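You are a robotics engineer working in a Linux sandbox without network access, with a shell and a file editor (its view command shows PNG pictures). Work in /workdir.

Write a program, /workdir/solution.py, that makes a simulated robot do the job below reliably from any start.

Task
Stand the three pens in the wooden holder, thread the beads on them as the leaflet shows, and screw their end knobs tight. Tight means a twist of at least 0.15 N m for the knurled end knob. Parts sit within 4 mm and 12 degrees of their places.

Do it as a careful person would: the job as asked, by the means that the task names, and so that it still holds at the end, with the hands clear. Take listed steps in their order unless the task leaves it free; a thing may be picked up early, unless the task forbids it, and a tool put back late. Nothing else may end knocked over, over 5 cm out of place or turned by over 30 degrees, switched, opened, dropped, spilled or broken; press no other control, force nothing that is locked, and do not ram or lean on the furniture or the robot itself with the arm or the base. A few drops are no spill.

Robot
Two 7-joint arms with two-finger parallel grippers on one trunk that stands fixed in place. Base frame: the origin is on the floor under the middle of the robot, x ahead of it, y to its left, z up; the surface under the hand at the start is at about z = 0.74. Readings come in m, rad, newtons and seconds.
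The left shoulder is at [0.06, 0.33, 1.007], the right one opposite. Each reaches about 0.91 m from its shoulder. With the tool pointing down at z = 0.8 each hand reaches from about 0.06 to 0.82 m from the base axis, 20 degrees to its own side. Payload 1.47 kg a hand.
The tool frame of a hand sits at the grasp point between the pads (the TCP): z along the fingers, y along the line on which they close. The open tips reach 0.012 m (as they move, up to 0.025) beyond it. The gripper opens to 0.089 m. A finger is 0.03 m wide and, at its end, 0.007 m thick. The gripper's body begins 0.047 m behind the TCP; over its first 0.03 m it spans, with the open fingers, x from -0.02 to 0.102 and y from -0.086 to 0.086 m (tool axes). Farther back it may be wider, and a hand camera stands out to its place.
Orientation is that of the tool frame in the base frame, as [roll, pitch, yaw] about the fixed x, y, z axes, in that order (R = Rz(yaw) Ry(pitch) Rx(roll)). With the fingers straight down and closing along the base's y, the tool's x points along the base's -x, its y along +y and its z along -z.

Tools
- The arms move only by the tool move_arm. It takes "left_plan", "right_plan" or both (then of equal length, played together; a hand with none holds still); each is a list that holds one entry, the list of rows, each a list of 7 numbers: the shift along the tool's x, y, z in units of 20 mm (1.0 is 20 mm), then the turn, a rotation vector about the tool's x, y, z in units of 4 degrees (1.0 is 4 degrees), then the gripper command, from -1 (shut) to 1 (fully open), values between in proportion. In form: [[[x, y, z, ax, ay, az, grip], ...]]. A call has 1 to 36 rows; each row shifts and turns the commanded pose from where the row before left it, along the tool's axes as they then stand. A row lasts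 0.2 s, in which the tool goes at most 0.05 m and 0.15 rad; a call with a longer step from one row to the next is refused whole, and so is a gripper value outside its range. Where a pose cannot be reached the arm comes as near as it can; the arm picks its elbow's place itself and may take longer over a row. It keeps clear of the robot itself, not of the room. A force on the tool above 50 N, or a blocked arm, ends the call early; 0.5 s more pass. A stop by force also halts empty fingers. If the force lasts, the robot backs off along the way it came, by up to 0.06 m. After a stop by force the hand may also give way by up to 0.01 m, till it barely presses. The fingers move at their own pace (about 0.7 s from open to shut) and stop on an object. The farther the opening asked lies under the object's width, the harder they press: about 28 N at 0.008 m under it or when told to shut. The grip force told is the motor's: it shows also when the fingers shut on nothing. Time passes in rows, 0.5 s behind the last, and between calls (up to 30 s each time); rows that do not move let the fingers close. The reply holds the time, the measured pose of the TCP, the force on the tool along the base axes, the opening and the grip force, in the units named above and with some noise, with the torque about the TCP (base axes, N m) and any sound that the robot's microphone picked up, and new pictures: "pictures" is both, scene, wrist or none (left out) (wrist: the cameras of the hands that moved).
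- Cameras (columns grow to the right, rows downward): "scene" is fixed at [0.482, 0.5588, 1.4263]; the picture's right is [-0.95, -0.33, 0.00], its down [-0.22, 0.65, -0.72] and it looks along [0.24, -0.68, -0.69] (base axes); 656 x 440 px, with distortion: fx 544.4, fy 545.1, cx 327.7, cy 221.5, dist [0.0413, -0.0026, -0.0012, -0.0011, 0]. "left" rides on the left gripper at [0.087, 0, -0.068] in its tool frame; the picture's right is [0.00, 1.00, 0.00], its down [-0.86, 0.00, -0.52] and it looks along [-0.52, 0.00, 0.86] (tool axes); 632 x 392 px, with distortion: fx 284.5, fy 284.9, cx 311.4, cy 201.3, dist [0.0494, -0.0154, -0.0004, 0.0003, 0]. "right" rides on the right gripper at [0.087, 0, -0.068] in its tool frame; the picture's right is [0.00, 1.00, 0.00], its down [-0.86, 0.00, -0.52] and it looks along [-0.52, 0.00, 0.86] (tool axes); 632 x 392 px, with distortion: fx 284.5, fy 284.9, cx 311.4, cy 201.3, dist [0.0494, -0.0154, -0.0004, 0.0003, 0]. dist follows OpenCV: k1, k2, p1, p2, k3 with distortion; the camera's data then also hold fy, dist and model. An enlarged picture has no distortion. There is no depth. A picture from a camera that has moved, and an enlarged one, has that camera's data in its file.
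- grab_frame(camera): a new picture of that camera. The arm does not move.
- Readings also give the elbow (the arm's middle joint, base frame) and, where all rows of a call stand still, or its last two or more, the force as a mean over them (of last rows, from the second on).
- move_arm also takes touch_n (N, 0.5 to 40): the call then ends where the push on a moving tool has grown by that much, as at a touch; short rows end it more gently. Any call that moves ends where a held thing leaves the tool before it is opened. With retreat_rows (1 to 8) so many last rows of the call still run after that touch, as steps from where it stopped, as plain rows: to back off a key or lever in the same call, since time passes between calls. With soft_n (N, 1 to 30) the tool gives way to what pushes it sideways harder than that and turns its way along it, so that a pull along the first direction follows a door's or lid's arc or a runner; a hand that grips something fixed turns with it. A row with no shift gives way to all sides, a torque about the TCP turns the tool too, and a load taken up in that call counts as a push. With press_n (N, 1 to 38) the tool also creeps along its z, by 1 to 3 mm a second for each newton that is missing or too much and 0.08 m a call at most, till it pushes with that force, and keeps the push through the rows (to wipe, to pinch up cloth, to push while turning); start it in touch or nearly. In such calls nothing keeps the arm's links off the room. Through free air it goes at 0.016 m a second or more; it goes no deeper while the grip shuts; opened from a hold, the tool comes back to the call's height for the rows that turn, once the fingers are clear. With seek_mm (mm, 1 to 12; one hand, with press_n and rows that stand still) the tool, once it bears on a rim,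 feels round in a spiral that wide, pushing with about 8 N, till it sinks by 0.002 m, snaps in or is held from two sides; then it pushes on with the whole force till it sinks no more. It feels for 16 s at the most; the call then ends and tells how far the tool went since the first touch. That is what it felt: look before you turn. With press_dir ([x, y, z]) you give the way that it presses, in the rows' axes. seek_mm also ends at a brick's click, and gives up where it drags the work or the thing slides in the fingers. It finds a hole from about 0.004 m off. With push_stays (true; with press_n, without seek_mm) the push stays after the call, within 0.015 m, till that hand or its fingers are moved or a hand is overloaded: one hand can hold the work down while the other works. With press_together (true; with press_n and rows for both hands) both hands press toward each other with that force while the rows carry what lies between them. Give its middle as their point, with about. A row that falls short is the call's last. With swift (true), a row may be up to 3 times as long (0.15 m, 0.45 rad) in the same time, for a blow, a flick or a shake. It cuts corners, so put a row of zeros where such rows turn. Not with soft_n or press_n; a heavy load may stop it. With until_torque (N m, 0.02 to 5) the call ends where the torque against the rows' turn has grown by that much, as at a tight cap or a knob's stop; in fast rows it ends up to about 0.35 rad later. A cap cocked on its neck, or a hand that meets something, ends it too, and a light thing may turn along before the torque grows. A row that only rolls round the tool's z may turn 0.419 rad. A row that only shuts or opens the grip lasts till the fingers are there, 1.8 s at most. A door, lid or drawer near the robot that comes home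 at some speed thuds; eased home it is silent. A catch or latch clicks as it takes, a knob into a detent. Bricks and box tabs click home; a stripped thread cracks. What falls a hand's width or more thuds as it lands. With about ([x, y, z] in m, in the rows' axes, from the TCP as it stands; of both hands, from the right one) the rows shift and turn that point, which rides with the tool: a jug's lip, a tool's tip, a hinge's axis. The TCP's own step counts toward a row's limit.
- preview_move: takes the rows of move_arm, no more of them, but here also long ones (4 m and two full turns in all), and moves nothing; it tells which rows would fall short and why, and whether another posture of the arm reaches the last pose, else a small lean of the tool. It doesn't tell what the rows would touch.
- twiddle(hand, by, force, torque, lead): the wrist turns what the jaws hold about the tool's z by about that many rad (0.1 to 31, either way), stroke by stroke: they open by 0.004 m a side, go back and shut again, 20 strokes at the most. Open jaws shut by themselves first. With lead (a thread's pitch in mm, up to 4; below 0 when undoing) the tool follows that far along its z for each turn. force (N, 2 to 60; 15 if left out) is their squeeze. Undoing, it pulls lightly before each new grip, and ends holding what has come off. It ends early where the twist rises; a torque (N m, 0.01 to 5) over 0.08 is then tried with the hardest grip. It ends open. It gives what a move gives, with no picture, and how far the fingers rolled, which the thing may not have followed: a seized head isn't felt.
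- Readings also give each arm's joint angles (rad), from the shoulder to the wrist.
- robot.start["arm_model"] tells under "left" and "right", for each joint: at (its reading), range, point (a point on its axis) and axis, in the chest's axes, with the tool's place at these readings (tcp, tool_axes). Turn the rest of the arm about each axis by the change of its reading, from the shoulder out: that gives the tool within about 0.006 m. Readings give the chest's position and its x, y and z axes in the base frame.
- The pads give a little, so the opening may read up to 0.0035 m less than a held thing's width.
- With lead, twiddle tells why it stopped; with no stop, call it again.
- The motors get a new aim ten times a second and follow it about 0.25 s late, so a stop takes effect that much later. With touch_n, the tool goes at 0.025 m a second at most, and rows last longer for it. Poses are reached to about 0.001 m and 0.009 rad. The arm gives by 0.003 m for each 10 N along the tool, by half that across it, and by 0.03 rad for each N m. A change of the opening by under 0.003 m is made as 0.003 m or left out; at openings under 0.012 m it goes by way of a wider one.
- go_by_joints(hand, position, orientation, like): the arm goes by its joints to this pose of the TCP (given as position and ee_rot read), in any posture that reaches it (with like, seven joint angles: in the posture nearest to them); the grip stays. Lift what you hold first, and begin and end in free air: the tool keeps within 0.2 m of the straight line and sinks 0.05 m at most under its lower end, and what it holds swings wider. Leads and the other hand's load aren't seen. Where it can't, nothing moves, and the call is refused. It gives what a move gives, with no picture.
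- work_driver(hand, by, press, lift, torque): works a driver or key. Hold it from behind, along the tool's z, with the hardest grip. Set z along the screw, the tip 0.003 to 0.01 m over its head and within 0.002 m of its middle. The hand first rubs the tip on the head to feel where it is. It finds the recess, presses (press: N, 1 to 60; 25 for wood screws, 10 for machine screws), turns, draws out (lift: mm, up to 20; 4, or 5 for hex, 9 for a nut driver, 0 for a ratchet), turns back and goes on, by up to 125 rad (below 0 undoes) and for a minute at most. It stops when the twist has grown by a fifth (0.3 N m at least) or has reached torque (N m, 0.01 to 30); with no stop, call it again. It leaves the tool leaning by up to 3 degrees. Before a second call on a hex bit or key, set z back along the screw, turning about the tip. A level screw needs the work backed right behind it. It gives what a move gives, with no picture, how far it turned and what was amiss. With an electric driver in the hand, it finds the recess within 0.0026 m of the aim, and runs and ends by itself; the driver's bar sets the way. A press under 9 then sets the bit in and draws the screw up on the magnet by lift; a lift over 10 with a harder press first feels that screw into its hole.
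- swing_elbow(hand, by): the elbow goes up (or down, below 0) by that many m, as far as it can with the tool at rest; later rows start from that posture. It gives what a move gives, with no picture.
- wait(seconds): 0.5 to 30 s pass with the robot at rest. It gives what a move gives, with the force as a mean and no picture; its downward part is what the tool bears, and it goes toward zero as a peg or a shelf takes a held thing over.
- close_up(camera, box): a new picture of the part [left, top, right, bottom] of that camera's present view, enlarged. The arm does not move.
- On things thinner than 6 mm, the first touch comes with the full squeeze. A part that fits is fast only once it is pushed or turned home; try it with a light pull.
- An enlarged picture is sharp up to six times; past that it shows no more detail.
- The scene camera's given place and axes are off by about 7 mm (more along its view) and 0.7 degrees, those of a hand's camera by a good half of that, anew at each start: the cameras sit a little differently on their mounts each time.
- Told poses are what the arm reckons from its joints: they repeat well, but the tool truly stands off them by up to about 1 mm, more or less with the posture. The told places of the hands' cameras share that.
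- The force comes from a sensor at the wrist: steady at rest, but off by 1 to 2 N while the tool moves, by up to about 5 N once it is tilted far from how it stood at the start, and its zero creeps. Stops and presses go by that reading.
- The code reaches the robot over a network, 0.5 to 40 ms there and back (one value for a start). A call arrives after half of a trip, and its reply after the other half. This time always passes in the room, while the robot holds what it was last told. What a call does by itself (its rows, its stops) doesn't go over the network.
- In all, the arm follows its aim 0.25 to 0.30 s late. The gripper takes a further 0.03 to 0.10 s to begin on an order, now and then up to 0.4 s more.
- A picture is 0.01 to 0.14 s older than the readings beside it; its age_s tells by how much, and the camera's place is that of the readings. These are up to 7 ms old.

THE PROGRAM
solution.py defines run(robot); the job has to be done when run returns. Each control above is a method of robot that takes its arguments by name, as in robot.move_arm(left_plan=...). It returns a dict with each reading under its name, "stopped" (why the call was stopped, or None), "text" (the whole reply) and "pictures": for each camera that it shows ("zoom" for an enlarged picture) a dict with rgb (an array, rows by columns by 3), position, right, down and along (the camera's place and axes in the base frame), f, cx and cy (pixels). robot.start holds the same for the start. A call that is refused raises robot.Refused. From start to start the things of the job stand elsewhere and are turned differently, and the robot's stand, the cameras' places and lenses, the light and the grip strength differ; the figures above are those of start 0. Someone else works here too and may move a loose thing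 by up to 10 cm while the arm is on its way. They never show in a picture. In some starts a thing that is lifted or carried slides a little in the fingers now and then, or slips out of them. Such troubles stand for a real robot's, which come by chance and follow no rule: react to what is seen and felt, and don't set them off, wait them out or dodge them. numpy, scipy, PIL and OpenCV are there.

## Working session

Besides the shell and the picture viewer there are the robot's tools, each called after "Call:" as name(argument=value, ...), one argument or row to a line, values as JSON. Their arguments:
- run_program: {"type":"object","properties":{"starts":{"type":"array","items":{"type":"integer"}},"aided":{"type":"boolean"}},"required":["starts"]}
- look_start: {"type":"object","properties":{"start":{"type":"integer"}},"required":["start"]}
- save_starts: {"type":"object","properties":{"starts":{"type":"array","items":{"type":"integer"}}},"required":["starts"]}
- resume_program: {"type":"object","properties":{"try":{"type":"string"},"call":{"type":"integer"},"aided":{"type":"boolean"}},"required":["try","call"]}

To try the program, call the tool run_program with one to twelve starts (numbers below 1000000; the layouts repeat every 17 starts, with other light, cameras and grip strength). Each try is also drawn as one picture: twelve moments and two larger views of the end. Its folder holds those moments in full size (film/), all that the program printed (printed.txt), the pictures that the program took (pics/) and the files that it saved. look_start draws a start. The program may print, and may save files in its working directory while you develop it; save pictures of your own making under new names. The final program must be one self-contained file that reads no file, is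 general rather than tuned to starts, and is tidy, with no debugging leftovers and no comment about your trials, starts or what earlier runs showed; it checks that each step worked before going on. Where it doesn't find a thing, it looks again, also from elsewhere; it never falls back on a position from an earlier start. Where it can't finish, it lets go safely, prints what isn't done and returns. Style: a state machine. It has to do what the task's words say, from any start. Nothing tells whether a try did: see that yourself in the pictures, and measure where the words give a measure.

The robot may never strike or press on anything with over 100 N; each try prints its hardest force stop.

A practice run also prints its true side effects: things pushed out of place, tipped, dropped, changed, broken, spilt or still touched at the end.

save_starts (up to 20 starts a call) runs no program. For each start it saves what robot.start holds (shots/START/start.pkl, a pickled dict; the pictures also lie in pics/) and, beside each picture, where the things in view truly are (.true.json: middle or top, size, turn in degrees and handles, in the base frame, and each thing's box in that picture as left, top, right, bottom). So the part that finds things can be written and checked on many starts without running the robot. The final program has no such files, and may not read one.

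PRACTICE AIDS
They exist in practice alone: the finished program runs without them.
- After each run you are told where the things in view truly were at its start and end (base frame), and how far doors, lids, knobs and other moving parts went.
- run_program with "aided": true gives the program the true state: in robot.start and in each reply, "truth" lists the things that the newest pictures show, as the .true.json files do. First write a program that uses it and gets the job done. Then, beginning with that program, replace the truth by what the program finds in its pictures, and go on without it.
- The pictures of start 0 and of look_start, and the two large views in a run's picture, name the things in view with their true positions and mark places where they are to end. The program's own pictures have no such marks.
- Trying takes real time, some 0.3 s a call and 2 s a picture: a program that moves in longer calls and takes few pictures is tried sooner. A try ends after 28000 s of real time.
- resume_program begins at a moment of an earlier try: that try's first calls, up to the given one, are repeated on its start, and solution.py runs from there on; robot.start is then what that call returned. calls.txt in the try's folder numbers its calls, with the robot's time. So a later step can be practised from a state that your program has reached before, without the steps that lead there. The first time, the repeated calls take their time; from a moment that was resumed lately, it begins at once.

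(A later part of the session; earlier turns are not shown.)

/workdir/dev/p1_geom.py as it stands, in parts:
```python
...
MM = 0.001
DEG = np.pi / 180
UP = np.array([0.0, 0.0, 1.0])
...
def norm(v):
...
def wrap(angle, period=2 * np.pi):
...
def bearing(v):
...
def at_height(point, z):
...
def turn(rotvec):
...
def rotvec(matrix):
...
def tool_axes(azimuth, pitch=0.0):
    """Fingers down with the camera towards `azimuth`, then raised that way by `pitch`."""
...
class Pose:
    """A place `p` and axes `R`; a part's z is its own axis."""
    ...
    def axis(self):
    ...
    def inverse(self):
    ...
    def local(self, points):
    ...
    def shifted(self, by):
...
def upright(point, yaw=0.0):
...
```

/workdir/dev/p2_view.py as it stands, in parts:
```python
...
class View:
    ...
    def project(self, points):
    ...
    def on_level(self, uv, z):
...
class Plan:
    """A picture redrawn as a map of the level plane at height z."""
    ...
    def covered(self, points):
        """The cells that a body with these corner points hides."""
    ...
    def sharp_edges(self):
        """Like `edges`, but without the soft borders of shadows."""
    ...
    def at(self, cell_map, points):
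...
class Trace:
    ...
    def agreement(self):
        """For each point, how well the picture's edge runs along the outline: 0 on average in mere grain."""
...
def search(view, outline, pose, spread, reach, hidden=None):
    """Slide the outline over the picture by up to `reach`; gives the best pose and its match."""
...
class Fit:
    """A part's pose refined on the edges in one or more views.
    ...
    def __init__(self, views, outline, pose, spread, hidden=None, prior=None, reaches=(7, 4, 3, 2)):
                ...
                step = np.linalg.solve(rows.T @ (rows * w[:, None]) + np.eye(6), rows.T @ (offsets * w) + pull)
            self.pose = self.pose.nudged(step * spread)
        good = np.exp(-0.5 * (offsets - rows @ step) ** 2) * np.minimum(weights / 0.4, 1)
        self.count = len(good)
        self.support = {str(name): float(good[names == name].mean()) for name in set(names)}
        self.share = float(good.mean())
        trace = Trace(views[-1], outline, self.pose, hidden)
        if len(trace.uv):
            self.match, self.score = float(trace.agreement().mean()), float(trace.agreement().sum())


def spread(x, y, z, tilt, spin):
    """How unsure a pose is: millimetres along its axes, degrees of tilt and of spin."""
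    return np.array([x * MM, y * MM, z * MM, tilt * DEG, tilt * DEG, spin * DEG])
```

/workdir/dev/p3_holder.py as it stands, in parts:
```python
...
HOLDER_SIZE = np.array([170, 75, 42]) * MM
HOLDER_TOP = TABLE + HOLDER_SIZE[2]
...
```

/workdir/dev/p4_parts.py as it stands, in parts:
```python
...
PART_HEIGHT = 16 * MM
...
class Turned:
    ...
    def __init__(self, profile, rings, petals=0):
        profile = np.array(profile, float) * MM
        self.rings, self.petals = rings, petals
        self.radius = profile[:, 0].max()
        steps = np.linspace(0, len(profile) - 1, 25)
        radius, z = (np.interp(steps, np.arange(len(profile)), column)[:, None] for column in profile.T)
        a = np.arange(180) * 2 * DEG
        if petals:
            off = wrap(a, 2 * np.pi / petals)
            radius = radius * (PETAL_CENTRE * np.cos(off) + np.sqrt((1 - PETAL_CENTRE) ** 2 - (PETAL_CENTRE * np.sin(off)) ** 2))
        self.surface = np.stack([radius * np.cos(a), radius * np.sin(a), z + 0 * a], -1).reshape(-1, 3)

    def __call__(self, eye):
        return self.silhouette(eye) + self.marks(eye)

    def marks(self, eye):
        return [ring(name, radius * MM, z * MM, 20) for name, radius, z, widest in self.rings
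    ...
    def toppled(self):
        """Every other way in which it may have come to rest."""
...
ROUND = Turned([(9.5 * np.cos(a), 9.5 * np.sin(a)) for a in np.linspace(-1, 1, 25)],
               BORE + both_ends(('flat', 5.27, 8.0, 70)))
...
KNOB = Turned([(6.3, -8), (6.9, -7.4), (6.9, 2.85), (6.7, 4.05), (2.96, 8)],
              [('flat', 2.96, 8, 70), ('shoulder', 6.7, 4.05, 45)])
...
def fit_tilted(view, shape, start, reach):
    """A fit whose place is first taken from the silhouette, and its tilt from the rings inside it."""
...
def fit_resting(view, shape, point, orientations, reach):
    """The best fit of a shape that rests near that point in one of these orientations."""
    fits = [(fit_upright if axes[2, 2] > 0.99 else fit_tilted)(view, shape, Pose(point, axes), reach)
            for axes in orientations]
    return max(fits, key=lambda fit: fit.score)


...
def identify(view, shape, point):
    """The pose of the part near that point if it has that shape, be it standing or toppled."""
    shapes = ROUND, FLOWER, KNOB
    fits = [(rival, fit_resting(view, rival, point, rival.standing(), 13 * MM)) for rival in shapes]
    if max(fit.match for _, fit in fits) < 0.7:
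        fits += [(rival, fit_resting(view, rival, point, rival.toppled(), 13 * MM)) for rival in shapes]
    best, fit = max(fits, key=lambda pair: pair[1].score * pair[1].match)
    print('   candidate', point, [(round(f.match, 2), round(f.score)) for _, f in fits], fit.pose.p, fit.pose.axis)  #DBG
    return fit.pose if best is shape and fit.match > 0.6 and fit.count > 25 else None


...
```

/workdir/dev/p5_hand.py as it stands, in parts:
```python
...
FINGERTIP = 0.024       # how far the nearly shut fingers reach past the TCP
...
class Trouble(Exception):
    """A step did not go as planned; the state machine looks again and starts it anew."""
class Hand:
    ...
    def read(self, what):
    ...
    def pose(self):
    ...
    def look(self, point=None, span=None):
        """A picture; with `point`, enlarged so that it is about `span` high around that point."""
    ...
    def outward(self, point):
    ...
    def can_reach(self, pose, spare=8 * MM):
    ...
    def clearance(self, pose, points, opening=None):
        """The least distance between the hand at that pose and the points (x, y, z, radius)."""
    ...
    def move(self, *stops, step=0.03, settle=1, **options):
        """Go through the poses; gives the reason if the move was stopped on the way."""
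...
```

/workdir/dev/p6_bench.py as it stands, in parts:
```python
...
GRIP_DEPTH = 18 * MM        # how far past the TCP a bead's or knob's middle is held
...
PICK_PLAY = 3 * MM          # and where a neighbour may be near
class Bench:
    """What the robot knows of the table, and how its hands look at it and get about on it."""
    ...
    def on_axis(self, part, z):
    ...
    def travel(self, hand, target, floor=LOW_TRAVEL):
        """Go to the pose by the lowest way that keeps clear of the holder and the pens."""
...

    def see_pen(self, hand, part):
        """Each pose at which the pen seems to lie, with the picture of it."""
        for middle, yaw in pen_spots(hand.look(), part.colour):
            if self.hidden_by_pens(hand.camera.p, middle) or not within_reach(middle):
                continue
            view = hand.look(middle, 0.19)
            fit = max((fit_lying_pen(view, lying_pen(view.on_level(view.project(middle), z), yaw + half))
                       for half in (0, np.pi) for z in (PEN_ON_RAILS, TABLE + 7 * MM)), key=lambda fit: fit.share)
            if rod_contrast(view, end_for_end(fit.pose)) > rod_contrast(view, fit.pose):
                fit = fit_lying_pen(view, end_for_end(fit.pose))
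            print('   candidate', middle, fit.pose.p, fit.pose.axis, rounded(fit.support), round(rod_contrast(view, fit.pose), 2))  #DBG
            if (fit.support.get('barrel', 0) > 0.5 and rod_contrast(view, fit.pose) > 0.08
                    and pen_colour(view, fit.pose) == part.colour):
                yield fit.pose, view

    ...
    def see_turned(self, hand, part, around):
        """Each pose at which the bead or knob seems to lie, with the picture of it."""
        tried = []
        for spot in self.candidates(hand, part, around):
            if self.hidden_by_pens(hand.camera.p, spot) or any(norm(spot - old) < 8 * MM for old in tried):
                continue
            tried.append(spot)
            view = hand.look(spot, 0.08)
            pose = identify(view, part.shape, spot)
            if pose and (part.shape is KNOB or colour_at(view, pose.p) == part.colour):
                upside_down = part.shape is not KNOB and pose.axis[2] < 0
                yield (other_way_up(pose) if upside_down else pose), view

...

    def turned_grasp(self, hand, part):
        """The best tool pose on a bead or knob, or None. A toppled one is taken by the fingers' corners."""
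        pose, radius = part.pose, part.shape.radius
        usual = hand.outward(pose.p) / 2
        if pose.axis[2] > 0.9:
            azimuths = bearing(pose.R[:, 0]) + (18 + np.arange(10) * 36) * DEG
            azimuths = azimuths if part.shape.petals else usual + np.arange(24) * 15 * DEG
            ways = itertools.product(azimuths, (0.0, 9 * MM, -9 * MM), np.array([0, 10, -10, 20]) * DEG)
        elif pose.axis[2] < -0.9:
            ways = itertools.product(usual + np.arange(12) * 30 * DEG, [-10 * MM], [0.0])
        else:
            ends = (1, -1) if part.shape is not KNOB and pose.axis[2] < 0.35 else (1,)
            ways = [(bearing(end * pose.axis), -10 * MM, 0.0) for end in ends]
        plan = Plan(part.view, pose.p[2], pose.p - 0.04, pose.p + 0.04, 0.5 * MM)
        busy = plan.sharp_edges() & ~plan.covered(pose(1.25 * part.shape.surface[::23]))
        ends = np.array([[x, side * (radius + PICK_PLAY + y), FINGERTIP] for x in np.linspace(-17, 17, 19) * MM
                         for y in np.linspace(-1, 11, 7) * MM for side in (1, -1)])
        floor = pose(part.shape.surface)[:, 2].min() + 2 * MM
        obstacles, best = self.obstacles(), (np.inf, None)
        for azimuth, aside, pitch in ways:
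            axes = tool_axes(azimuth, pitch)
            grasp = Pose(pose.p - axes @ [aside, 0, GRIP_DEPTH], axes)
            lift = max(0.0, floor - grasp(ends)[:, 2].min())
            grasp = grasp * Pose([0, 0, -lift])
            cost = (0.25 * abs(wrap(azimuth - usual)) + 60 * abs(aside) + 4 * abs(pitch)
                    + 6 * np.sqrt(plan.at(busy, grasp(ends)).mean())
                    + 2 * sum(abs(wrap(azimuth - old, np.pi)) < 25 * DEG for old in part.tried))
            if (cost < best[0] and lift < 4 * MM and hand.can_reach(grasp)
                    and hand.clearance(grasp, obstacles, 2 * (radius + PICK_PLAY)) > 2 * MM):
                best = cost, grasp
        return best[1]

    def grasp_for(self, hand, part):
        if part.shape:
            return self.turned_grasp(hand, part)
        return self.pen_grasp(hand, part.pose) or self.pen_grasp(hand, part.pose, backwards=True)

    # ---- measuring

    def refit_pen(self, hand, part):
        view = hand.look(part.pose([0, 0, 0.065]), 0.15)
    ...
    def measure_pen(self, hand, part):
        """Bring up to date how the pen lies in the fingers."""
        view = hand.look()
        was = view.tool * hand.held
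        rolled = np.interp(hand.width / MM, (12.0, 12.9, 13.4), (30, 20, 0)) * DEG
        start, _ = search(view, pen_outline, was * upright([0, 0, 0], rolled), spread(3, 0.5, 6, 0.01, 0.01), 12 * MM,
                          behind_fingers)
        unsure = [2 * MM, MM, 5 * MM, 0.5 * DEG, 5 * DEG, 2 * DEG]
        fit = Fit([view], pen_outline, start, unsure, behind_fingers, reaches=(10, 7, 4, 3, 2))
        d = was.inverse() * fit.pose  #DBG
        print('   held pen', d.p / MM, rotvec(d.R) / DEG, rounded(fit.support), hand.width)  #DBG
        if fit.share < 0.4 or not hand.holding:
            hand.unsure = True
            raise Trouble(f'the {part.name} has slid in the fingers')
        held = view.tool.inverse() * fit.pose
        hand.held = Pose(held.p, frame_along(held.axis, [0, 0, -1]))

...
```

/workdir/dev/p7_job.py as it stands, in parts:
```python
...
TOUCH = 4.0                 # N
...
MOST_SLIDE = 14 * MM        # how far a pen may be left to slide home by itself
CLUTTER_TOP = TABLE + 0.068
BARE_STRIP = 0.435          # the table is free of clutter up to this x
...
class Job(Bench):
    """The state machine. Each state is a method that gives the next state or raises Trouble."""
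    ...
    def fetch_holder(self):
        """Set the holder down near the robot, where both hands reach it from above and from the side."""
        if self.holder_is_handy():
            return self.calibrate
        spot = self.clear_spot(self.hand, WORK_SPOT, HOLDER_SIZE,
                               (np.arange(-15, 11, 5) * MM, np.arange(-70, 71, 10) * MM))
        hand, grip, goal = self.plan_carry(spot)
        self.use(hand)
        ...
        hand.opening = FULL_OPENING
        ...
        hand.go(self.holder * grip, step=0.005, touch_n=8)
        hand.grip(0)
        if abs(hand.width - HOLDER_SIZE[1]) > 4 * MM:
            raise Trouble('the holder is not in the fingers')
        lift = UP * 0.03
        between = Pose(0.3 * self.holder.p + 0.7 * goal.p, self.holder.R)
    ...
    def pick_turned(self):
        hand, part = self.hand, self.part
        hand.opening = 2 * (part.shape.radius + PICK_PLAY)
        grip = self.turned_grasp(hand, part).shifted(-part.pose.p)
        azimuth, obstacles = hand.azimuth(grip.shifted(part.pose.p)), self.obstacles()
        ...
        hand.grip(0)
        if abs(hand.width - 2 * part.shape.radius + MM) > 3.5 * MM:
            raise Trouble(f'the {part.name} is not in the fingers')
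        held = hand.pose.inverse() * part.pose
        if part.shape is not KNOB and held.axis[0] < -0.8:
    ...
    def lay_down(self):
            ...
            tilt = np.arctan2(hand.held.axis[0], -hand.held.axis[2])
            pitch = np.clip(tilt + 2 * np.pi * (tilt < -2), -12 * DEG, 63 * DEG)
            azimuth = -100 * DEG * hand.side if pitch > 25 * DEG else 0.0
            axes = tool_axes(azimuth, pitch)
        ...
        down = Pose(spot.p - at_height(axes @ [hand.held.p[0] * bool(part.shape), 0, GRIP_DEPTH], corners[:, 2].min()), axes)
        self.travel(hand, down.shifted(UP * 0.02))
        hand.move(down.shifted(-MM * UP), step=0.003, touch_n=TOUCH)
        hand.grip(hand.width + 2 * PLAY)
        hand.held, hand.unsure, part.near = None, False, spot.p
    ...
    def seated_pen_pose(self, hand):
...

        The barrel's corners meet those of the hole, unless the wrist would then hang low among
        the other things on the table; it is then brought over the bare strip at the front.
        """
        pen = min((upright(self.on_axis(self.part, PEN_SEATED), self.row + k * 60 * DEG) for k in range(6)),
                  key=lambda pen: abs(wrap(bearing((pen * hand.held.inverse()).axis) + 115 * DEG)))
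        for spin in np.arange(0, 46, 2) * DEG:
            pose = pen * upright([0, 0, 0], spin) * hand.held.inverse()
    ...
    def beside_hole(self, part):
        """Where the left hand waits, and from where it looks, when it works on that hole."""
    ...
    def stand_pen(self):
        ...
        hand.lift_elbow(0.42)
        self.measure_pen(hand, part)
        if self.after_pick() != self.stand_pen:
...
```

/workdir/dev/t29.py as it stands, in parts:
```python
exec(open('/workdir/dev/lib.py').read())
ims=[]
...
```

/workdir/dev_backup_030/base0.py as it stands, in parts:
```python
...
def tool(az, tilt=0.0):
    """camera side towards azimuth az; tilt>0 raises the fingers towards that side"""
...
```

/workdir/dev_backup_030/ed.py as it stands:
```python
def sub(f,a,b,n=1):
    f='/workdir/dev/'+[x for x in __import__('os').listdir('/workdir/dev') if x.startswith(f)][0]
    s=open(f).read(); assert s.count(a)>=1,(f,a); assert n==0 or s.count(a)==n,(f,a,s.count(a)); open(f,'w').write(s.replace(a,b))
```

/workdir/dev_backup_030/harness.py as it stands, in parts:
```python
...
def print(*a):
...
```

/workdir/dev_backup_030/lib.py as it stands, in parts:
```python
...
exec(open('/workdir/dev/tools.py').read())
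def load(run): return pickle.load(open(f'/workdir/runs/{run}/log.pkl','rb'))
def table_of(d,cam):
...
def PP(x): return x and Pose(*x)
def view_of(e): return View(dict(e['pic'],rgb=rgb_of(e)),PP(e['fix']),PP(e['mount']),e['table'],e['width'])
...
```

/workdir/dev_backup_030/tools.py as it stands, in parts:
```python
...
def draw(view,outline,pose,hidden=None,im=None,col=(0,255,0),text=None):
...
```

```bash
cd /workdir && grep -h -E 'stand_pen|seated|firm|twist|rest|standing' runs/033_*/dbg.txt | cut -c1-130
```

```text
== 68 stand_pen purple pen t=114
   seated stopped in row 8 (le 1 -104 [ 0.147  0.692 23.341] [0.7, 0.1, -0.6]
   firm None 13.1 [1.0, -0.1, -0.3] 0.0137
   rest None 3.1 [0.9, -0.2, -0.6]
   standing [ 0.166 -0.071 -0.092] {'barrel': 0.98, 'collar': 0.84, 'end': 0.51, 'rod': 0.96} [-0.158  0.063 22.867] {'barrel': 0.
== 100 stand_pen teal pen t=158
   seated None 2 -103 [-0.257  0.562  2.034] [0.9, -0.3, -0.6]
   standing [ 0.294  0.081 -0.569] {'barrel': 0.97, 'collar': 0.81, 'end': 0.45, 'rod': 0.92} [-0.104  0.014 23.019] {'barrel': 0.
== 128 stand_pen pink pen t=197
   seated stopped in row 8 (le 2 -103 [ 1.031  0.708 22.893] [1.2, 0.0, -0.4]
   firm None 14.3 [1.4, 0.0, -0.4] 0.0137
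   rest None 2.9 [1.2, 0.0, -0.6]
   standing [ 0.41   0.334 -0.141] {'barrel': 0.99, 'collar': 0.94, 'end': 0.43, 'rod': 0.92} [ 0.033  0.244 23.898] {'barrel': 0.
margins {'left elbow': (0.481, 132, 'stand_pen'), 'left': (0.19, 'q7', 81, 'stand_pen/_try'), 'right elbow': (0.511, 1, 'survey/pa
== 61 stand_pen pink pen t=97
   seated stopped in row 8 (le 0 -104 [ 0.199 -0.212 21.695] [1.4, -3.8, 1.9]
   firm stopped in row 4 (left hand):  21.6 [1.3, -3.0, 3.2] 0.0132
   twist 10 None 19.8 [1.5, -3.4, 2.0] 0.0132
   twist -10 None 20.6 [0.8, -3.2, 5.2] 0.0132
   twist 0 None 20.1 [1.2, -4.1, 5.3] 0.0132
   standing [-0.369 -0.765 -0.243] {'barrel': 0.97, 'collar': 0.9, 'end': 0.79, 'rod': 0.87} [-0.075  1.513 24.49 ] {'barrel': 0.6
   standing [-0.508  0.673 -0.253] {'barrel': 0.99, 'collar': 0.94, 'end': 0.63, 'rod': 0.97} [ 0.325 -0.67  24.66 ] {'barrel': 0.
== 97 stand_pen teal pen t=145
   seated stopped in row 8 (le 1 -103 [-0.215 -0.521 21.083] [1.2, -3.8, 2.2]
   firm stopped in row 4 (left hand):  20.8 [1.1, -3.5, 2.1] 0.0127
   twist 10 None 20.4 [1.3, -3.0, 5.4] 0.0127
   twist -10 None 19.6 [1.4, -3.0, 5.7] 0.0127
   twist 0 None 19.4 [3.4, -5.5, 4.6] 0.0127
   standing [ 0.227 -1.364  0.255] {'barrel': 0.96, 'collar': 0.85, 'end': 0.65, 'rod': 0.83} [-2.115  0.922 17.064] {'barrel': 0.
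   standing [-0.135 -0.672 -0.49 ] {'barrel': 0.89, 'collar': 0.89, 'end': 0.28, 'rod': 0.9} [-0.255 -0.365 22.894] {'barrel': 0.6
== 133 stand_pen purple pen t=192
   seated stopped in row 8 (le 2 -103 [ 0.384  1.05  21.983] [1.8, -3.4, 2.0]
   firm None 14.0 [1.6, -3.8, 1.9] 0.0137
   rest None 3.1 [1.2, -3.7, 2.1]
   standing [0.134 0.022 0.147] {'barrel': 0.84, 'collar': 0.91, 'end': 0.31, 'rod': 0.92} [ 0.023  0.057 23.145] {'barrel': 0.64,
margins {'left elbow': (0.469, 137, 'stand_pen'), 'left': (0.13, 'q7', 73, 'stand_pen/_try'), 'right elbow': (0.329, 43, 'calibrat
== 65 stand_pen purple pen t=103
   seated stopped in row 9 (le 14 -96 [-0.693 -0.406 18.51 ] [0.5, -0.3, 1.1]
   firm stopped in row 4 (left hand):  18.3 [0.3, -0.2, 1.4] 0.0137
   twist 10 None 19.1 [0.4, 0.8, 4.2] 0.0137
   twist -10 None 15.6 [0.7, -0.2, 0.4] 0.0137
   rest stopped in row 5 (left hand):  10.9 [0.6, 0.1, 0.5]
   standing [ 0.736 -0.651 -0.154] {'barrel': 0.96, 'collar': 0.89, 'end': 0.45, 'rod': 0.85} [ 0.667 -0.578 20.832] {'barrel': 0.
== 98 stand_pen teal pen t=147
   seated stopped in row 10 (l 14 -85 [ 0.525 -1.603 18.854] [0.7, 0.0, 1.2]
   firm stopped in row 4 (left hand):  18.7 [0.9, -0.2, 0.9] 0.0137
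   twist 10 None 19.0 [-0.2, 0.9, 3.6] 0.0137
   twist -10 None 17.9 [-0.1, 0.1, 3.6] 0.0137
   twist 0 None 18.5 [1.7, -2.3, 5.1] 0.0137
   standing [ 1.326 -0.696  0.184] {'barrel': 0.85, 'collar': 0.89, 'end': 0.47, 'rod': 0.97} [ 1.248 -0.311 19.958] {'barrel': 0.
   standing [ 0.149 -0.481  0.003] {'barrel': 0.93, 'collar': 0.95, 'end': 0.3, 'rod': 0.95} [ 0.089 -0.594 23.227] {'barrel': 0.6
== 133 stand_pen pink pen t=194
   seated stopped in row 10 (l 14 -73 [-0.061 -1.127 18.867] [0.9, -0.4, 1.0]
   firm None 18.7 [-2.0, 0.6, 11.5] 0.0137
   twist 10 None 18.5 [0.6, -1.2, 4.0] 0.0137
   twist -10 None 18.7 [1.5, -2.9, 5.5] 0.0137
   twist 0 None 18.9 [0.9, -2.9, 5.7] 0.0137
   standing [-0.876  0.939 -1.49 ] {'barrel': 0.43, 'collar': 0.32, 'end': 0.48, 'rod': 0.75} [ 3.076  1.307 19.965] {'barrel': 0.
   standing [-1.096  0.491 -3.989] {'barrel': 0.39, 'collar': 0.35, 'end': 0.93, 'rod': 0.91} [-4.503 -1.088 18.653] {'barrel': 0.
   standing [-0.507  1.06  -5.343] {'barrel': 0.53, 'collar': 0.65, 'end': 0.58, 'rod': 0.94} [-0.411  0.654 17.933] {'barrel': 0.
   standing [-0.497  0.313 -1.072] {'barrel': 0.99, 'collar': 0.9, 'end': 0.88, 'rod': 0.93} [-0.022  0.567 22.661] {'barrel': 0.7
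   standing [ 0.153  0.307 -1.538] {'barrel': 0.95, 'collar': 0.9, 'end': 0.47, 'rod': 0.91} [ 0.28   0.235 22.196] {'barrel': 0.6
margins {'left elbow': (0.407, 69, 'stand_pen'), 'left': (-0.02, 'q7', 110, 'stand_pen/_try'), 'right elbow': (0.44, 7, 'survey/pa
```

```bash
cd /workdir && cat > dev/t30.py <<'E'
exec(open('/workdir/dev/lib.py').read())
import glob
def fit_held_pen(view, was):
    def fit(tilt):
        about = view.tool * Pose([0, 0, view.tool.local(was([0,0,0.06]))[2]])
        tipped = about * Pose([0, 0, 0], turn([0, tilt, 0])) * about.inverse() * was
        start, _ = search(view, pen_outline, tipped, spread(3, 0.5, 6, 0.01, 0.01), 12 * MM, behind_fingers)
        return Fit([view], pen_outline, start, [2 * MM, MM, 5 * MM, 0.5 * DEG, 5 * DEG, 2 * DEG], behind_fingers, reaches=(10, 7, 4, 3, 2))
    return [fit(t*DEG) for t in (0,8,-8,16,-16,24,-24,32,-32,40,-40)]
ims=[]
for r in sys.argv[1:]:
  for p in sorted(glob.glob('/workdir/runs/'+r)):
    d=load(p.split('/')[-1])
    for i,e in enumerate(d['log']):
        if e['tag'].endswith('measure_pen'):
            v=view_of(e); was=v.tool*PP(e['held'])
            rolled = np.interp(e['width'] / MM, (12.0, 12.9, 13.4), (30, 20, 0)) * DEG
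            fs=fit_held_pen(v,was*upright([0,0,0],rolled)); b=max(fs,key=lambda f:f.match); dd=was.inverse()*b.pose
            print(p.split('/')[-1],i,'first %.2f %.2f %d'%(fs[0].match,fs[0].share,fs[0].count),'best',fs.index(b),'%.2f %.2f %d'%(b.match,b.share,b.count),np.round(dd.p/MM,1),np.round(rotvec(dd.R)[1]/DEG,1), np.round([f.match for f in fs],2) if fs[0].match<0.5 else '')
E
python dev/t30.py '031_start25' '031_start46' '031_start33' '030_start27' '030_start31' '030_start22' '030_start19'
```

```text
031_start25 33 first 0.72 0.76 64 best 0 0.72 0.76 64 [-0.8 -0.4  0.1] 0.6 
031_start25 34 first 0.60 0.77 64 best 2 0.68 0.64 65 [13.1 -0.2  1.1] -9.1 
031_start25 43 first 0.82 0.71 56 best 0 0.82 0.71 56 [ 0.9 -0.2 -0.9] -0.2 
031_start25 44 first 0.69 0.72 54 best 0 0.69 0.72 54 [0.6 0.2 0.1] -0.4 
031_start25 52 first 0.13 0.34 76 best 5 0.54 0.61 82 [-7.2 -0.1  9.9] 23.6 [0.13 0.15 0.21 0.32 0.14 0.54 0.13 0.04 0.27 0.27 0.23]
031_start25 53 first 0.28 0.44 63 best 3 0.36 0.46 62 [-11.    1.7   2.9] 15.1 [0.28 0.23 0.15 0.36 0.27 0.12 0.24 0.26 0.23 0.19 0.25]
031_start25 56 first 0.43 0.42 47 best 3 0.51 0.52 58 [-9.2  0.5  1.5] 14.6 [0.43 0.42 0.1  0.51 0.12 0.22 0.1  0.06 0.19 0.37 0.2 ]
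031_start25 63 first 0.67 0.83 62 best 10 0.70 0.44 38 [43.5 -0.3 11.8] -34.1 
031_start25 64 first 0.65 0.72 61 best 0 0.65 0.72 61 [0.4 0.4 0.1] -0.2 
031_start25 74 first 0.64 0.70 63 best 0 0.64 0.70 63 [-0.  -0.3 -0.1] -0.2 
031_start25 75 first 0.65 0.76 64 best 2 0.68 0.67 65 [13.2 -0.3  1. ] -9.3 
031_start46 23 first 0.63 0.78 64 best 0 0.63 0.78 64 [ 0.7 -0.5  0.1] -0.1 
031_start46 24 first 0.64 0.75 63 best 0 0.64 0.75 63 [-0.7  0.3 -0.5] 0.0 
031_start46 34 first 0.66 0.82 63 best 10 0.72 0.59 28 [37.7 -0.2  4.7] -34.2 
031_start46 35 first 0.74 0.82 62 best 0 0.74 0.82 62 [-0.6 -0.1 -0.4] -0.1 
031_start46 45 first 0.66 0.77 62 best 10 0.73 0.50 37 [40.5 -0.3  3.4] -34.9 
031_start46 46 first 0.69 0.80 64 best 10 0.74 0.54 24 [40.9  0.   4.9] -39.2 
031_start33 23 first 0.67 0.79 62 best 0 0.67 0.79 62 [-0.7 -0.4 -0.3] 0.4 
031_start33 24 first 0.62 0.79 63 best 2 0.64 0.64 63 [13.9 -0.   0.6] -10.0 
031_start33 34 first 0.64 0.75 62 best 0 0.64 0.75 62 [-0.5 -0.2  0.6] 1.4 
031_start33 35 first 0.55 0.75 62 best 2 0.64 0.69 62 [14.2 -0.2  0.8] -10.4 
031_start33 45 first 0.62 0.72 63 best 0 0.62 0.72 63 [ 1.3 -0.1  0.7] -0.5 
031_start33 46 first 0.58 0.73 63 best 2 0.62 0.63 64 [14.9  0.1 -0.5] -11.6 
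030_start27 25 first 0.63 0.71 61 best 8 0.68 0.66 50 [38.3  1.   1.3] -30.9 
030_start27 26 first 0.45 0.61 66 best 10 0.63 0.62 47 [43.4  0.2  6. ] -38.8 [ 0.45  0.61  0.53  0.54  0.56  0.5   0.59 -0.09  0.61  0.3   0.63]
030_start27 36 first 0.67 0.79 63 best 0 0.67 0.79 63 [-0.6  0.5 -0.1] 0.5 
030_start27 37 first 0.61 0.76 64 best 2 0.64 0.66 64 [12.4 -0.1  0.4] -9.1 
030_start27 46 first 0.65 0.80 62 best 1 0.68 0.72 61 [-8.9  0.6  0.2] 5.9 
030_start27 47 first 0.64 0.78 63 best 2 0.66 0.66 62 [13.3 -0.4  2.6] -8.1 
030_start31 31 first 0.68 0.76 63 best 0 0.68 0.76 63 [-0.8  0.1 -0.4] 0.3 
030_start31 32 first 0.61 0.74 64 best 0 0.61 0.74 64 [-0.4 -0.   0.1] 0.3 
030_start31 41 first 0.62 0.71 62 best 0 0.62 0.71 62 [-0.7  0.1 -0.2] 0.8 
030_start31 42 first 0.62 0.70 64 best 2 0.69 0.67 61 [14.8 -0.1  1.3] -9.7 
030_start31 52 first 0.73 0.72 63 best 0 0.73 0.72 63 [-0.2  0.2 -0.1] 0.1 
030_start31 53 first 0.67 0.74 63 best 0 0.67 0.74 63 [-0.8 -0.3  0. ] 0.5 
030_start22 25 first 0.71 0.78 63 best 0 0.71 0.78 63 [ 1.   0.5 -3. ] 1.2 
030_start22 26 first 0.65 0.77 62 best 0 0.65 0.77 62 [-0.2  0.2 -0.9] -0.3 
030_start22 36 first 0.68 0.75 64 best 0 0.68 0.75 64 [-0.9  0.  -0.8] 0.3 
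030_start22 37 first 0.63 0.75 64 best 0 0.63 0.75 64 [-0.   0.   0.3] 0.2 
030_start22 46 first 0.68 0.73 64 best 0 0.68 0.73 64 [-0.8  0.1  0.4] 0.6 
030_start22 47 first 0.65 0.77 64 best 0 0.65 0.77 64 [0.5 0.1 0.1] -0.3 
030_start19 25 first 0.71 0.79 64 best 0 0.71 0.79 64 [ 0.4 -0.6 -0. ] -0.4 
030_start19 26 first 0.64 0.82 64 best 6 0.71 0.57 44 [29.5  0.2  2.7] -21.0 
030_start19 35 first 0.74 0.77 64 best 0 0.74 0.77 64 [-1.  -0.5  0.3] 0.9 
030_start19 36 first 0.67 0.79 63 best 0 0.67 0.79 63 [0.9 0.1 0.1] -0.6 
030_start19 45 first 0.63 0.74 63 best 1 0.66 0.74 63 [-8.7 -0.4 -1.8] 4.7 
030_start19 46 first 0.71 0.85 63 best 0 0.71 0.85 63 [-0.1  0.   0.2] 0.2 
```

```bash
cd /workdir && cat dev/tools.py | head -40; cat > dev/t31.py <<'E'
exec(open('/workdir/dev/lib.py').read())
d=load('032_start21'); ims=[]
for i in (60,67,76,87):
    e=d['log'][i]; v=view_of(e); pt=np.array([0.378,-0.046,0.754])
    fits=[fit_tilted(v,ROUND,Pose(pt,R),13*MM) for R in ROUND.toppled()]
    for key in (lambda f:f.score, lambda f:f.match):
        top=sorted(fits,key=key)[::-1][:4]
        print(i,[(np.round(f.pose.axis,2).tolist(),round(f.match,2),round(f.score),f.count) for f in top])
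        ims.append(draw(v,[(ROUND,top[0].pose)]) if False else None)
E
python dev/t31.py
```

```text
import pickle, glob, sys, json
from PIL import Image
np.set_printoptions(precision=3, suppress=True, linewidth=170)
def bright(im): return np.clip(im.astype(float)*min(3,230/np.percentile(im,99)),0,255).astype(np.uint8)
def draw(view,outline,pose,hidden=None,im=None,col=(0,255,0),text=None):
    im=bright(view.rgb).copy() if im is None else im
    t=Trace(view,outline,pose,hidden)
    for uv,a in zip(t.uv,t.along):
        cv2.line(im,tuple(np.round((uv-1.5*a)*16).astype(int)),tuple(np.round((uv+1.5*a)*16).astype(int)),col,1,cv2.LINE_AA,4)
    if text: cv2.putText(im,text,(3,14),0,0.45,(255,0,0),1)
    return im
def tile(ims,cols=3,out='v/a.png',sc=1):
    if sc!=1: ims=[cv2.resize(i,None,fx=sc,fy=sc,interpolation=cv2.INTER_AREA if sc<1 else cv2.INTER_CUBIC) for i in ims]
    H=max(i.shape[0] for i in ims);W=max(i.shape[1] for i in ims)
    ims=[np.pad(i,((0,H-i.shape[0]),(0,W-i.shape[1]),(0,0))) for i in ims]
    while len(ims)%cols: ims.append(np.zeros_like(ims[0]))
    Image.fromarray(np.vstack([np.hstack(ims[i:i+cols]) for i in range(0,len(ims),cols)])).save(out)
60 [([0.12, -0.55, 0.82], 0.65, 58, 90), ([0.16, -0.66, 0.73], 0.64, 57, 90), ([0.1, -0.56, 0.82], 0.64, 57, 90), ([0.23, -0.6, 0.77], 0.63, 57, 90)]
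60 [([-0.83, -0.49, 0.28], 0.88, 44, 50), ([-0.64, -0.52, 0.56], 0.83, 42, 50), ([-0.73, -0.33, 0.6], 0.82, 41, 50), ([-0.71, -0.65, 0.27], 0.79, 39, 50)]
67 [([0.1, -0.71, 0.7], 0.61, 55, 90), ([0.1, -0.72, 0.69], 0.6, 54, 90), ([0.08, -0.73, 0.68], 0.59, 53, 90), ([-0.0, -0.63, 0.78], 0.58, 52, 90)]
67 [([-0.83, -0.5, 0.24], 0.86, 43, 50), ([-0.81, -0.54, 0.24], 0.86, 43, 50), ([0.87, 0.48, -0.08], 0.86, 43, 50), ([-0.81, -0.57, 0.1], 0.85, 43, 50)]
76 [([0.21, -0.43, 0.88], 0.5, 44, 87), ([0.34, 0.65, 0.67], 0.57, 43, 75), ([0.21, -0.41, 0.88], 0.49, 42, 86), ([0.03, -0.46, 0.89], 0.51, 42, 83)]
76 [([-0.66, -0.63, 0.4], 0.94, 35, 36), ([-0.82, -0.5, 0.3], 0.92, 34, 37), ([-0.74, -0.67, -0.01], 0.82, 30, 36), ([-0.75, -0.32, 0.59], 0.82, 30, 36)]
87 [([0.03, -0.56, 0.83], 0.53, 58, 110), ([0.07, -0.43, 0.9], 0.52, 57, 110), ([0.17, -0.4, 0.9], 0.49, 54, 110), ([0.04, -0.63, 0.78], 0.48, 53, 110)]
87 [([-0.82, -0.51, 0.24], 0.97, 49, 50), ([-0.89, -0.44, 0.13], 0.97, 48, 50), ([0.89, 0.44, -0.12], 0.97, 48, 50), ([-0.83, -0.5, 0.25], 0.95, 47, 50)]
```

```bash
cd /workdir && cp -r dev dev_backup_031 && cat > /tmp/e.py <<'E'
exec(open('dev/ed.py').read())
sub('p2','''            self.match, self.score = float(trace.agreement().mean()), float(trace.agreement().sum())
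''','''            self.match, self.score = float(trace.agreement().mean()), float(trace.agreement().sum())

    @property
    def merit(self):
        """For choosing between outlines of different length: a clean match counts for more than a long one."""
        return self.score * self.match ** 2
''')
sub('p4','''            for axes in orientations]
    return max(fits, key=lambda fit: fit.score)''','''            for axes in orientations]
    return max(fits, key=lambda fit: fit.merit)''')
sub('p4','key=lambda pair: pair[1].score * pair[1].match)','key=lambda pair: pair[1].merit)')
sub('p4','''        self.surface = np.stack([radius * np.cos(a), radius * np.sin(a), z + 0 * a], -1).reshape(-1, 3)
''','''        self.surface = np.stack([radius * np.cos(a), radius * np.sin(a), z + 0 * a], -1).reshape(-1, 3)

    def half_width(self, pose):
        """Half the gap that the fingers need round it at that pose."""
        return self.radius if abs(pose.axis[2]) > 0.9 else np.linalg.norm(self.surface, axis=1).max()
''')
s=open('dev/p6_bench.py').read()
a=s.index('    def turned_grasp('); b=s.index('    def grasp_for(')
s=s[:a]+'''    def turned_grasp(self, hand, part):
        """The best tool pose on a bead or knob, or None. A toppled one is taken by the fingers' corners.

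        Where no grasp suits the way it lies, any that gets it out into the open will do.
        """
        pose = part.pose
        around = hand.outward(pose.p) / 2 + np.arange(24) * 15 * DEG
        if pose.axis[2] > 0.9:
            azimuths = bearing(pose.R[:, 0]) + (18 + np.arange(10) * 36) * DEG if part.shape.petals else around
            ways = itertools.product(azimuths, (0.0, 9 * MM, -9 * MM), np.array([0, 10, -10, 20]) * DEG)
        elif pose.axis[2] < -0.9:
            ways = itertools.product(around, [-10 * MM], [0.0])
        else:
            ends = (1, -1) if part.shape is not KNOB and pose.axis[2] < 0.35 else (1,)
            ways = [(bearing(end * pose.axis), -10 * MM, 0.0) for end in ends]
        anyhow = itertools.product(around, (10 * MM, -10 * MM), np.array([0, 15, -15, 30, -30]) * DEG)
        return self.best_grasp(hand, part, ways) or self.best_grasp(hand, part, anyhow)

    def best_grasp(self, hand, part, ways):
        """Of these ways (azimuth, place across the fingers, pitch), the one with the most room, or None."""
        pose = part.pose
        half = part.shape.half_width(pose) + PICK_PLAY
        plan = Plan(part.view, pose.p[2], pose.p - 0.04, pose.p + 0.04, 0.5 * MM)
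        busy = plan.sharp_edges() & ~plan.covered(pose(1.25 * part.shape.surface[::23]))
        ends = np.array([[x, side * (half + y), FINGERTIP] for x in np.linspace(-17, 17, 19) * MM
                         for y in np.linspace(-1, 11, 7) * MM for side in (1, -1)])
        floor = pose(part.shape.surface)[:, 2].min() + 2.5 * MM
        obstacles, best = self.obstacles(), (np.inf, None)
        for azimuth, aside, pitch in ways:
            axes = tool_axes(azimuth, pitch)
            grasp = Pose(pose.p - axes @ [aside, 0, GRIP_DEPTH], axes)
            lift = max(0.0, floor - grasp(ends)[:, 2].min())
            grasp = grasp * Pose([0, 0, -lift])
            cost = (0.25 * abs(wrap(azimuth - hand.outward(pose.p) / 2)) + 60 * abs(aside) + 4 * abs(pitch)
                    + 6 * np.sqrt(plan.at(busy, grasp(ends)).mean())
                    + 2 * sum(abs(wrap(azimuth - old, np.pi)) < 25 * DEG for old in part.tried))
            if (cost < best[0] and lift < 4.5 * MM and hand.can_reach(grasp)
                    and min(hand.clearance(grasp.shifted(UP * z), obstacles, 2 * half) for z in (0, 0.025)) > 1.5 * MM):
                best = cost, grasp
        return best[1]

'''+s[b:]
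open('dev/p6_bench.py','w').write(s)
sub('p6','''        if fit.share < 0.4 or not hand.holding:
            hand.unsure = True
            raise Trouble(f'the {part.name} has slid in the fingers')
        held = view.tool.inverse() * fit.pose
        hand.held = Pose(held.p, frame''','''        if fit.share < 0.55 or not hand.holding:
            hand.unsure = True
            raise Trouble(f'the {part.name} has slid in the fingers')
        held = view.tool.inverse() * fit.pose
        hand.held = Pose(held.p, frame''')
sub('p6','''            view = hand.look(spot, 0.08)
            pose = identify(view, part.shape, spot)
''','''            view = hand.look(spot, 0.08)
            pose = identify(view, part.shape, self.on_top_or_table(view, spot))
''')
sub('p6','''    def see_pen(self, hand, part):''','''    def on_top_or_table(self, view, spot):
        """Where a part that shows at this spot of the table is: there, or on the holder in front of it."""
        on_top = view.on_level(view.project(spot), HOLDER_TOP + PART_HEIGHT / 2)
        return on_top if np.all(np.abs(self.holder.local(on_top)[:2]) < HOLDER_SIZE[:2] / 2) else spot

    def see_pen(self, hand, part):''')
sub('p7','''        hand.opening = 2 * (part.shape.radius + PICK_PLAY)
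        grip =''','''        half = part.shape.half_width(part.pose)
        hand.opening = 2 * (half + PICK_PLAY)
        grip =''')
sub('p7','''        if abs(hand.width - 2 * part.shape.radius + MM) > 3.5 * MM:
            raise Trouble(f'the {part.name} is not in the fingers')
        held =''','''        if not 10 * MM < hand.width < 2 * half + 2.5 * MM:
            raise Trouble(f'the {part.name} is not in the fingers')
        held =''')
sub('p7','''            pitch = np.clip(tilt + 2 * np.pi * (tilt < -2), -12 * DEG, 63 * DEG)
''','''            pitch = np.clip(tilt + 2 * np.pi * (tilt < -2), -12 * DEG, 63 * DEG) * (abs(hand.held.axis[1]) < 0.7)
''')
sub('p7','''        self.travel(hand, down.shifted(UP * 0.02))
        hand.move(down.shifted(-MM * UP), step=0.003, touch_n=TOUCH)
''','''        self.travel(hand, down.shifted(UP * 0.05))
        hand.move(down.shifted(-MM * UP), step=0.003, touch_n=TOUCH if part.shape else 2 * TOUCH)
''')
sub('p7','''        The barrel's corners meet those of the hole, unless the wrist would then hang low among
        the other things on the table; it is then brought over the bare strip at the front.
''','''        The barrel's corners meet those of the hole, be it held by them or by its flats. Where the wrist
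        would then hang low among the other things on the table, it is brought over the bare strip at the front.
''')
sub('p7','for spin in np.arange(0, 46, 2) * DEG:','for spin in np.arange(30 if hand.width < BY_FLATS else 0, 46, 2) * DEG:')
sub('p7','''CLUTTER_TOP =''','''BY_FLATS = 12.4 * MM        # a grip narrower than this has the barrel by its flats
CLUTTER_TOP =''')
sub('p7','''        hand.grip(0)
        return False
''','''        hand.grip(0)
        hand.unsure = True
        return False
''')
E
python /tmp/e.py && cat > dev/x4.py <<'E'

DEV_TROUBLES=200; DEV_CLOCK=6000
_dropped=set(); _rng=np.random.default_rng(SEED)
def _drop(self,hand,part,goal,low):
    _dropped.add(part.name); f=_rng.uniform(0.0,0.85)
    z=_rng.uniform(*low) if f<0.6 else 0.93
    self.travel(hand,Pose(at_height((1-f)*hand.aim.p+f*goal,z),hand.aim.R))
    print('   DROP at',hand.pose.p); hand.grip(0.04); hand.grip(0); raise Trouble('test drop')
_bring=Job.bring_over_rod
def _drop_bring(self,hand,part):
    if part.name not in _dropped and DROP_BEADS: _drop(self,hand,part,self.on_axis(part,0),(0.80,0.90))
    return _bring(self,hand,part)
Job.bring_over_rod=_drop_bring
_stand=Job.stand_pen
def _drop_stand(self):
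    if self.part.name not in _dropped and DROP_PENS: _drop(self,self.hand,self.part,self.beside_hole(self.part)[0],(0.81,0.87))
    return _stand(self)
Job.stand_pen=_drop_stand
_give=Job.give_up
def _skip(self):
    print('Not done: SKIP',self.part.name); _give(self)
    for p in self.parts:
        if p.hole==self.part.hole: p.done=True
    return self.next_part
Job.give_up=_skip
_look=Bench.lookouts
Bench.lookouts=lambda s,p: itertools.islice(_look(s,p),10)
_p2=_print
def _print(*a):
    if 'test drop' not in a[0]: _p2(*a)
E
printf '\nSEED=1;DROP_BEADS=1;DROP_PENS=0\n' > dev/x4a.py; python dev/build.py dev dev/x4a.py dev/x4.py
```

```text
2170 lines
```

Call:
run_program(
  starts=[21],
  aided=true,
)

```text
start 21: the program ran to its end; ended at 1615 s after 1066 calls; force stops 0; side effects: none; picture: runs/034_start21/film.png
truly, at the start (base frame, m): wooden pen holder middle [0.662, 0.021, 0.761], turned 88.0 degrees; pink bead pen middle [0.65, 0.226, 0.758], turned -2.0 degrees; white round bead middle [0.637, -0.208, 0.752], turned -89.0 degrees; red flower bead middle [0.575, -0.118, 0.752], turned -89.0 degrees; yellow round bead middle [0.697, -0.253, 0.752], turned -89.0 degrees; teal bead pen middle [0.648, 0.17, 0.758], turned -2.0 degrees; orange round bead middle [0.577, -0.255, 0.752], turned -89.0 degrees; white flower bead middle [0.696, -0.162, 0.752], turned -89.0 degrees; blue round bead middle [0.635, -0.116, 0.752], turned -89.0 degrees; purple bead pen middle [0.652, 0.282, 0.758], turned -2.0 degrees; green round bead middle [0.576, -0.163, 0.752], turned -89.0 degrees; yellow flower bead middle [0.637, -0.255, 0.752], turned -89.0 degrees; pink round bead middle [0.695, -0.115, 0.752], turned -89.0 degrees;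 knurled end knob middle [0.55, 0.286, 0.752], turned 88.0 degrees; knurled end knob middle [0.548, 0.23, 0.752], turned 88.0 degrees; knurled end knob middle [0.546, 0.174, 0.752], turned 88.0 degrees
truly, at the end (base frame, m): wooden pen holder middle [0.417, 0.018, 0.761], turned 17.0 degrees; pink bead pen middle [0.364, 0.0, 0.816], turned -104.0 degrees; white round bead middle [0.364, 0.0, 0.84], turned 26.0 degrees; red flower bead middle [0.365, -0.002, 0.856], turned -44.0 degrees; yellow round bead middle [0.364, -0.001, 0.872], turned -59.0 degrees; teal bead pen middle [0.417, 0.017, 0.816], turned -105.0 degrees; orange round bead middle [0.417, 0.016, 0.84], turned -105.0 degrees; white flower bead middle [0.416, 0.016, 0.856], turned -122.0 degrees; blue round bead middle [0.417, 0.016, 0.872], turned -79.0 degrees; purple bead pen middle [0.47, 0.034, 0.816], turned -103.0 degrees; green round bead middle [0.547, -0.112, 0.753], turned 130.0 degrees; yellow flower bead middle [0.639, -0.255, 0.752], turned -89.0 degrees; pink round bead middle [0.696, -0.115, 0.752], turned -89.0 degrees; knurled end knob middle [0.335, 0.096, 0.747], turned 87.0 degrees; knurled end knob middle [0.417, 0.016, 0.888], turned 37.0 degrees; knurled end knob middle [0.364, -0.002, 0.888], turned -94.0 degrees
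Trouble: the fingers met something beside the green round bead. [335 pick_turned green round bead t=494]
Trouble: the fingers met something beside the green round bead. [346 pick_turned green round bead t=508]
Trouble: the fingers met something beside the green round bead. [359 pick_turned green round bead t=527]
Trouble: the fingers met something beside the green round bead. [372 pick_turned green round bead t=546]
Trouble: the fingers met something beside the green round bead. [385 pick_turned green round bead t=567]
Trouble: the fingers met something beside the green round bead. [398 pick_turned green round bead t=588]
Trouble: the fingers met something beside the green round bead. [411 pick_turned green round bead t=608]
Trouble: the fingers met something beside the green round bead. [424 pick_turned green round bead t=628]
Trouble: the fingers met something beside the green round bead. [437 pick_turned green round bead t=648]
Not done: SKIP green round bead [443 give_up green round bead t=657]
Trouble: the red flower bead is not where it was. [465 pick_turned red flower bead t=683]
Trouble: the red flower bead is not where it was. [472 pick_turned red flower bead t=693]
Trouble: the red flower bead is not where it was. [482 pick_turned red flower bead t=708]
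Trouble: the knob of the pink pen is not where it was. [686 pick_turned knob of the pink pen t=980]
Trouble: the knob of the teal pen is not where it was. [841 pick_turned knob of the teal pen t=1208]
Trouble: the knob of the teal pen is not where it was. [852 pick_turned knob of the teal pen t=1230]
Trouble: the knob of the teal pen is not where it was. [863 pick_turned knob of the teal pen t=1256]
Trouble: the knob of the teal pen is not where it was. [874 pick_turned knob of the teal pen t=1277]
Trouble: the knob of the teal pen is not where it was. [885 pick_turned knob of the teal pen t=1298]
Trouble: the knob of the teal pen is not where it was. [911 pick_turned knob of the teal pen t=1341]
All three pens are done. [1064 finish  t=1610]
```

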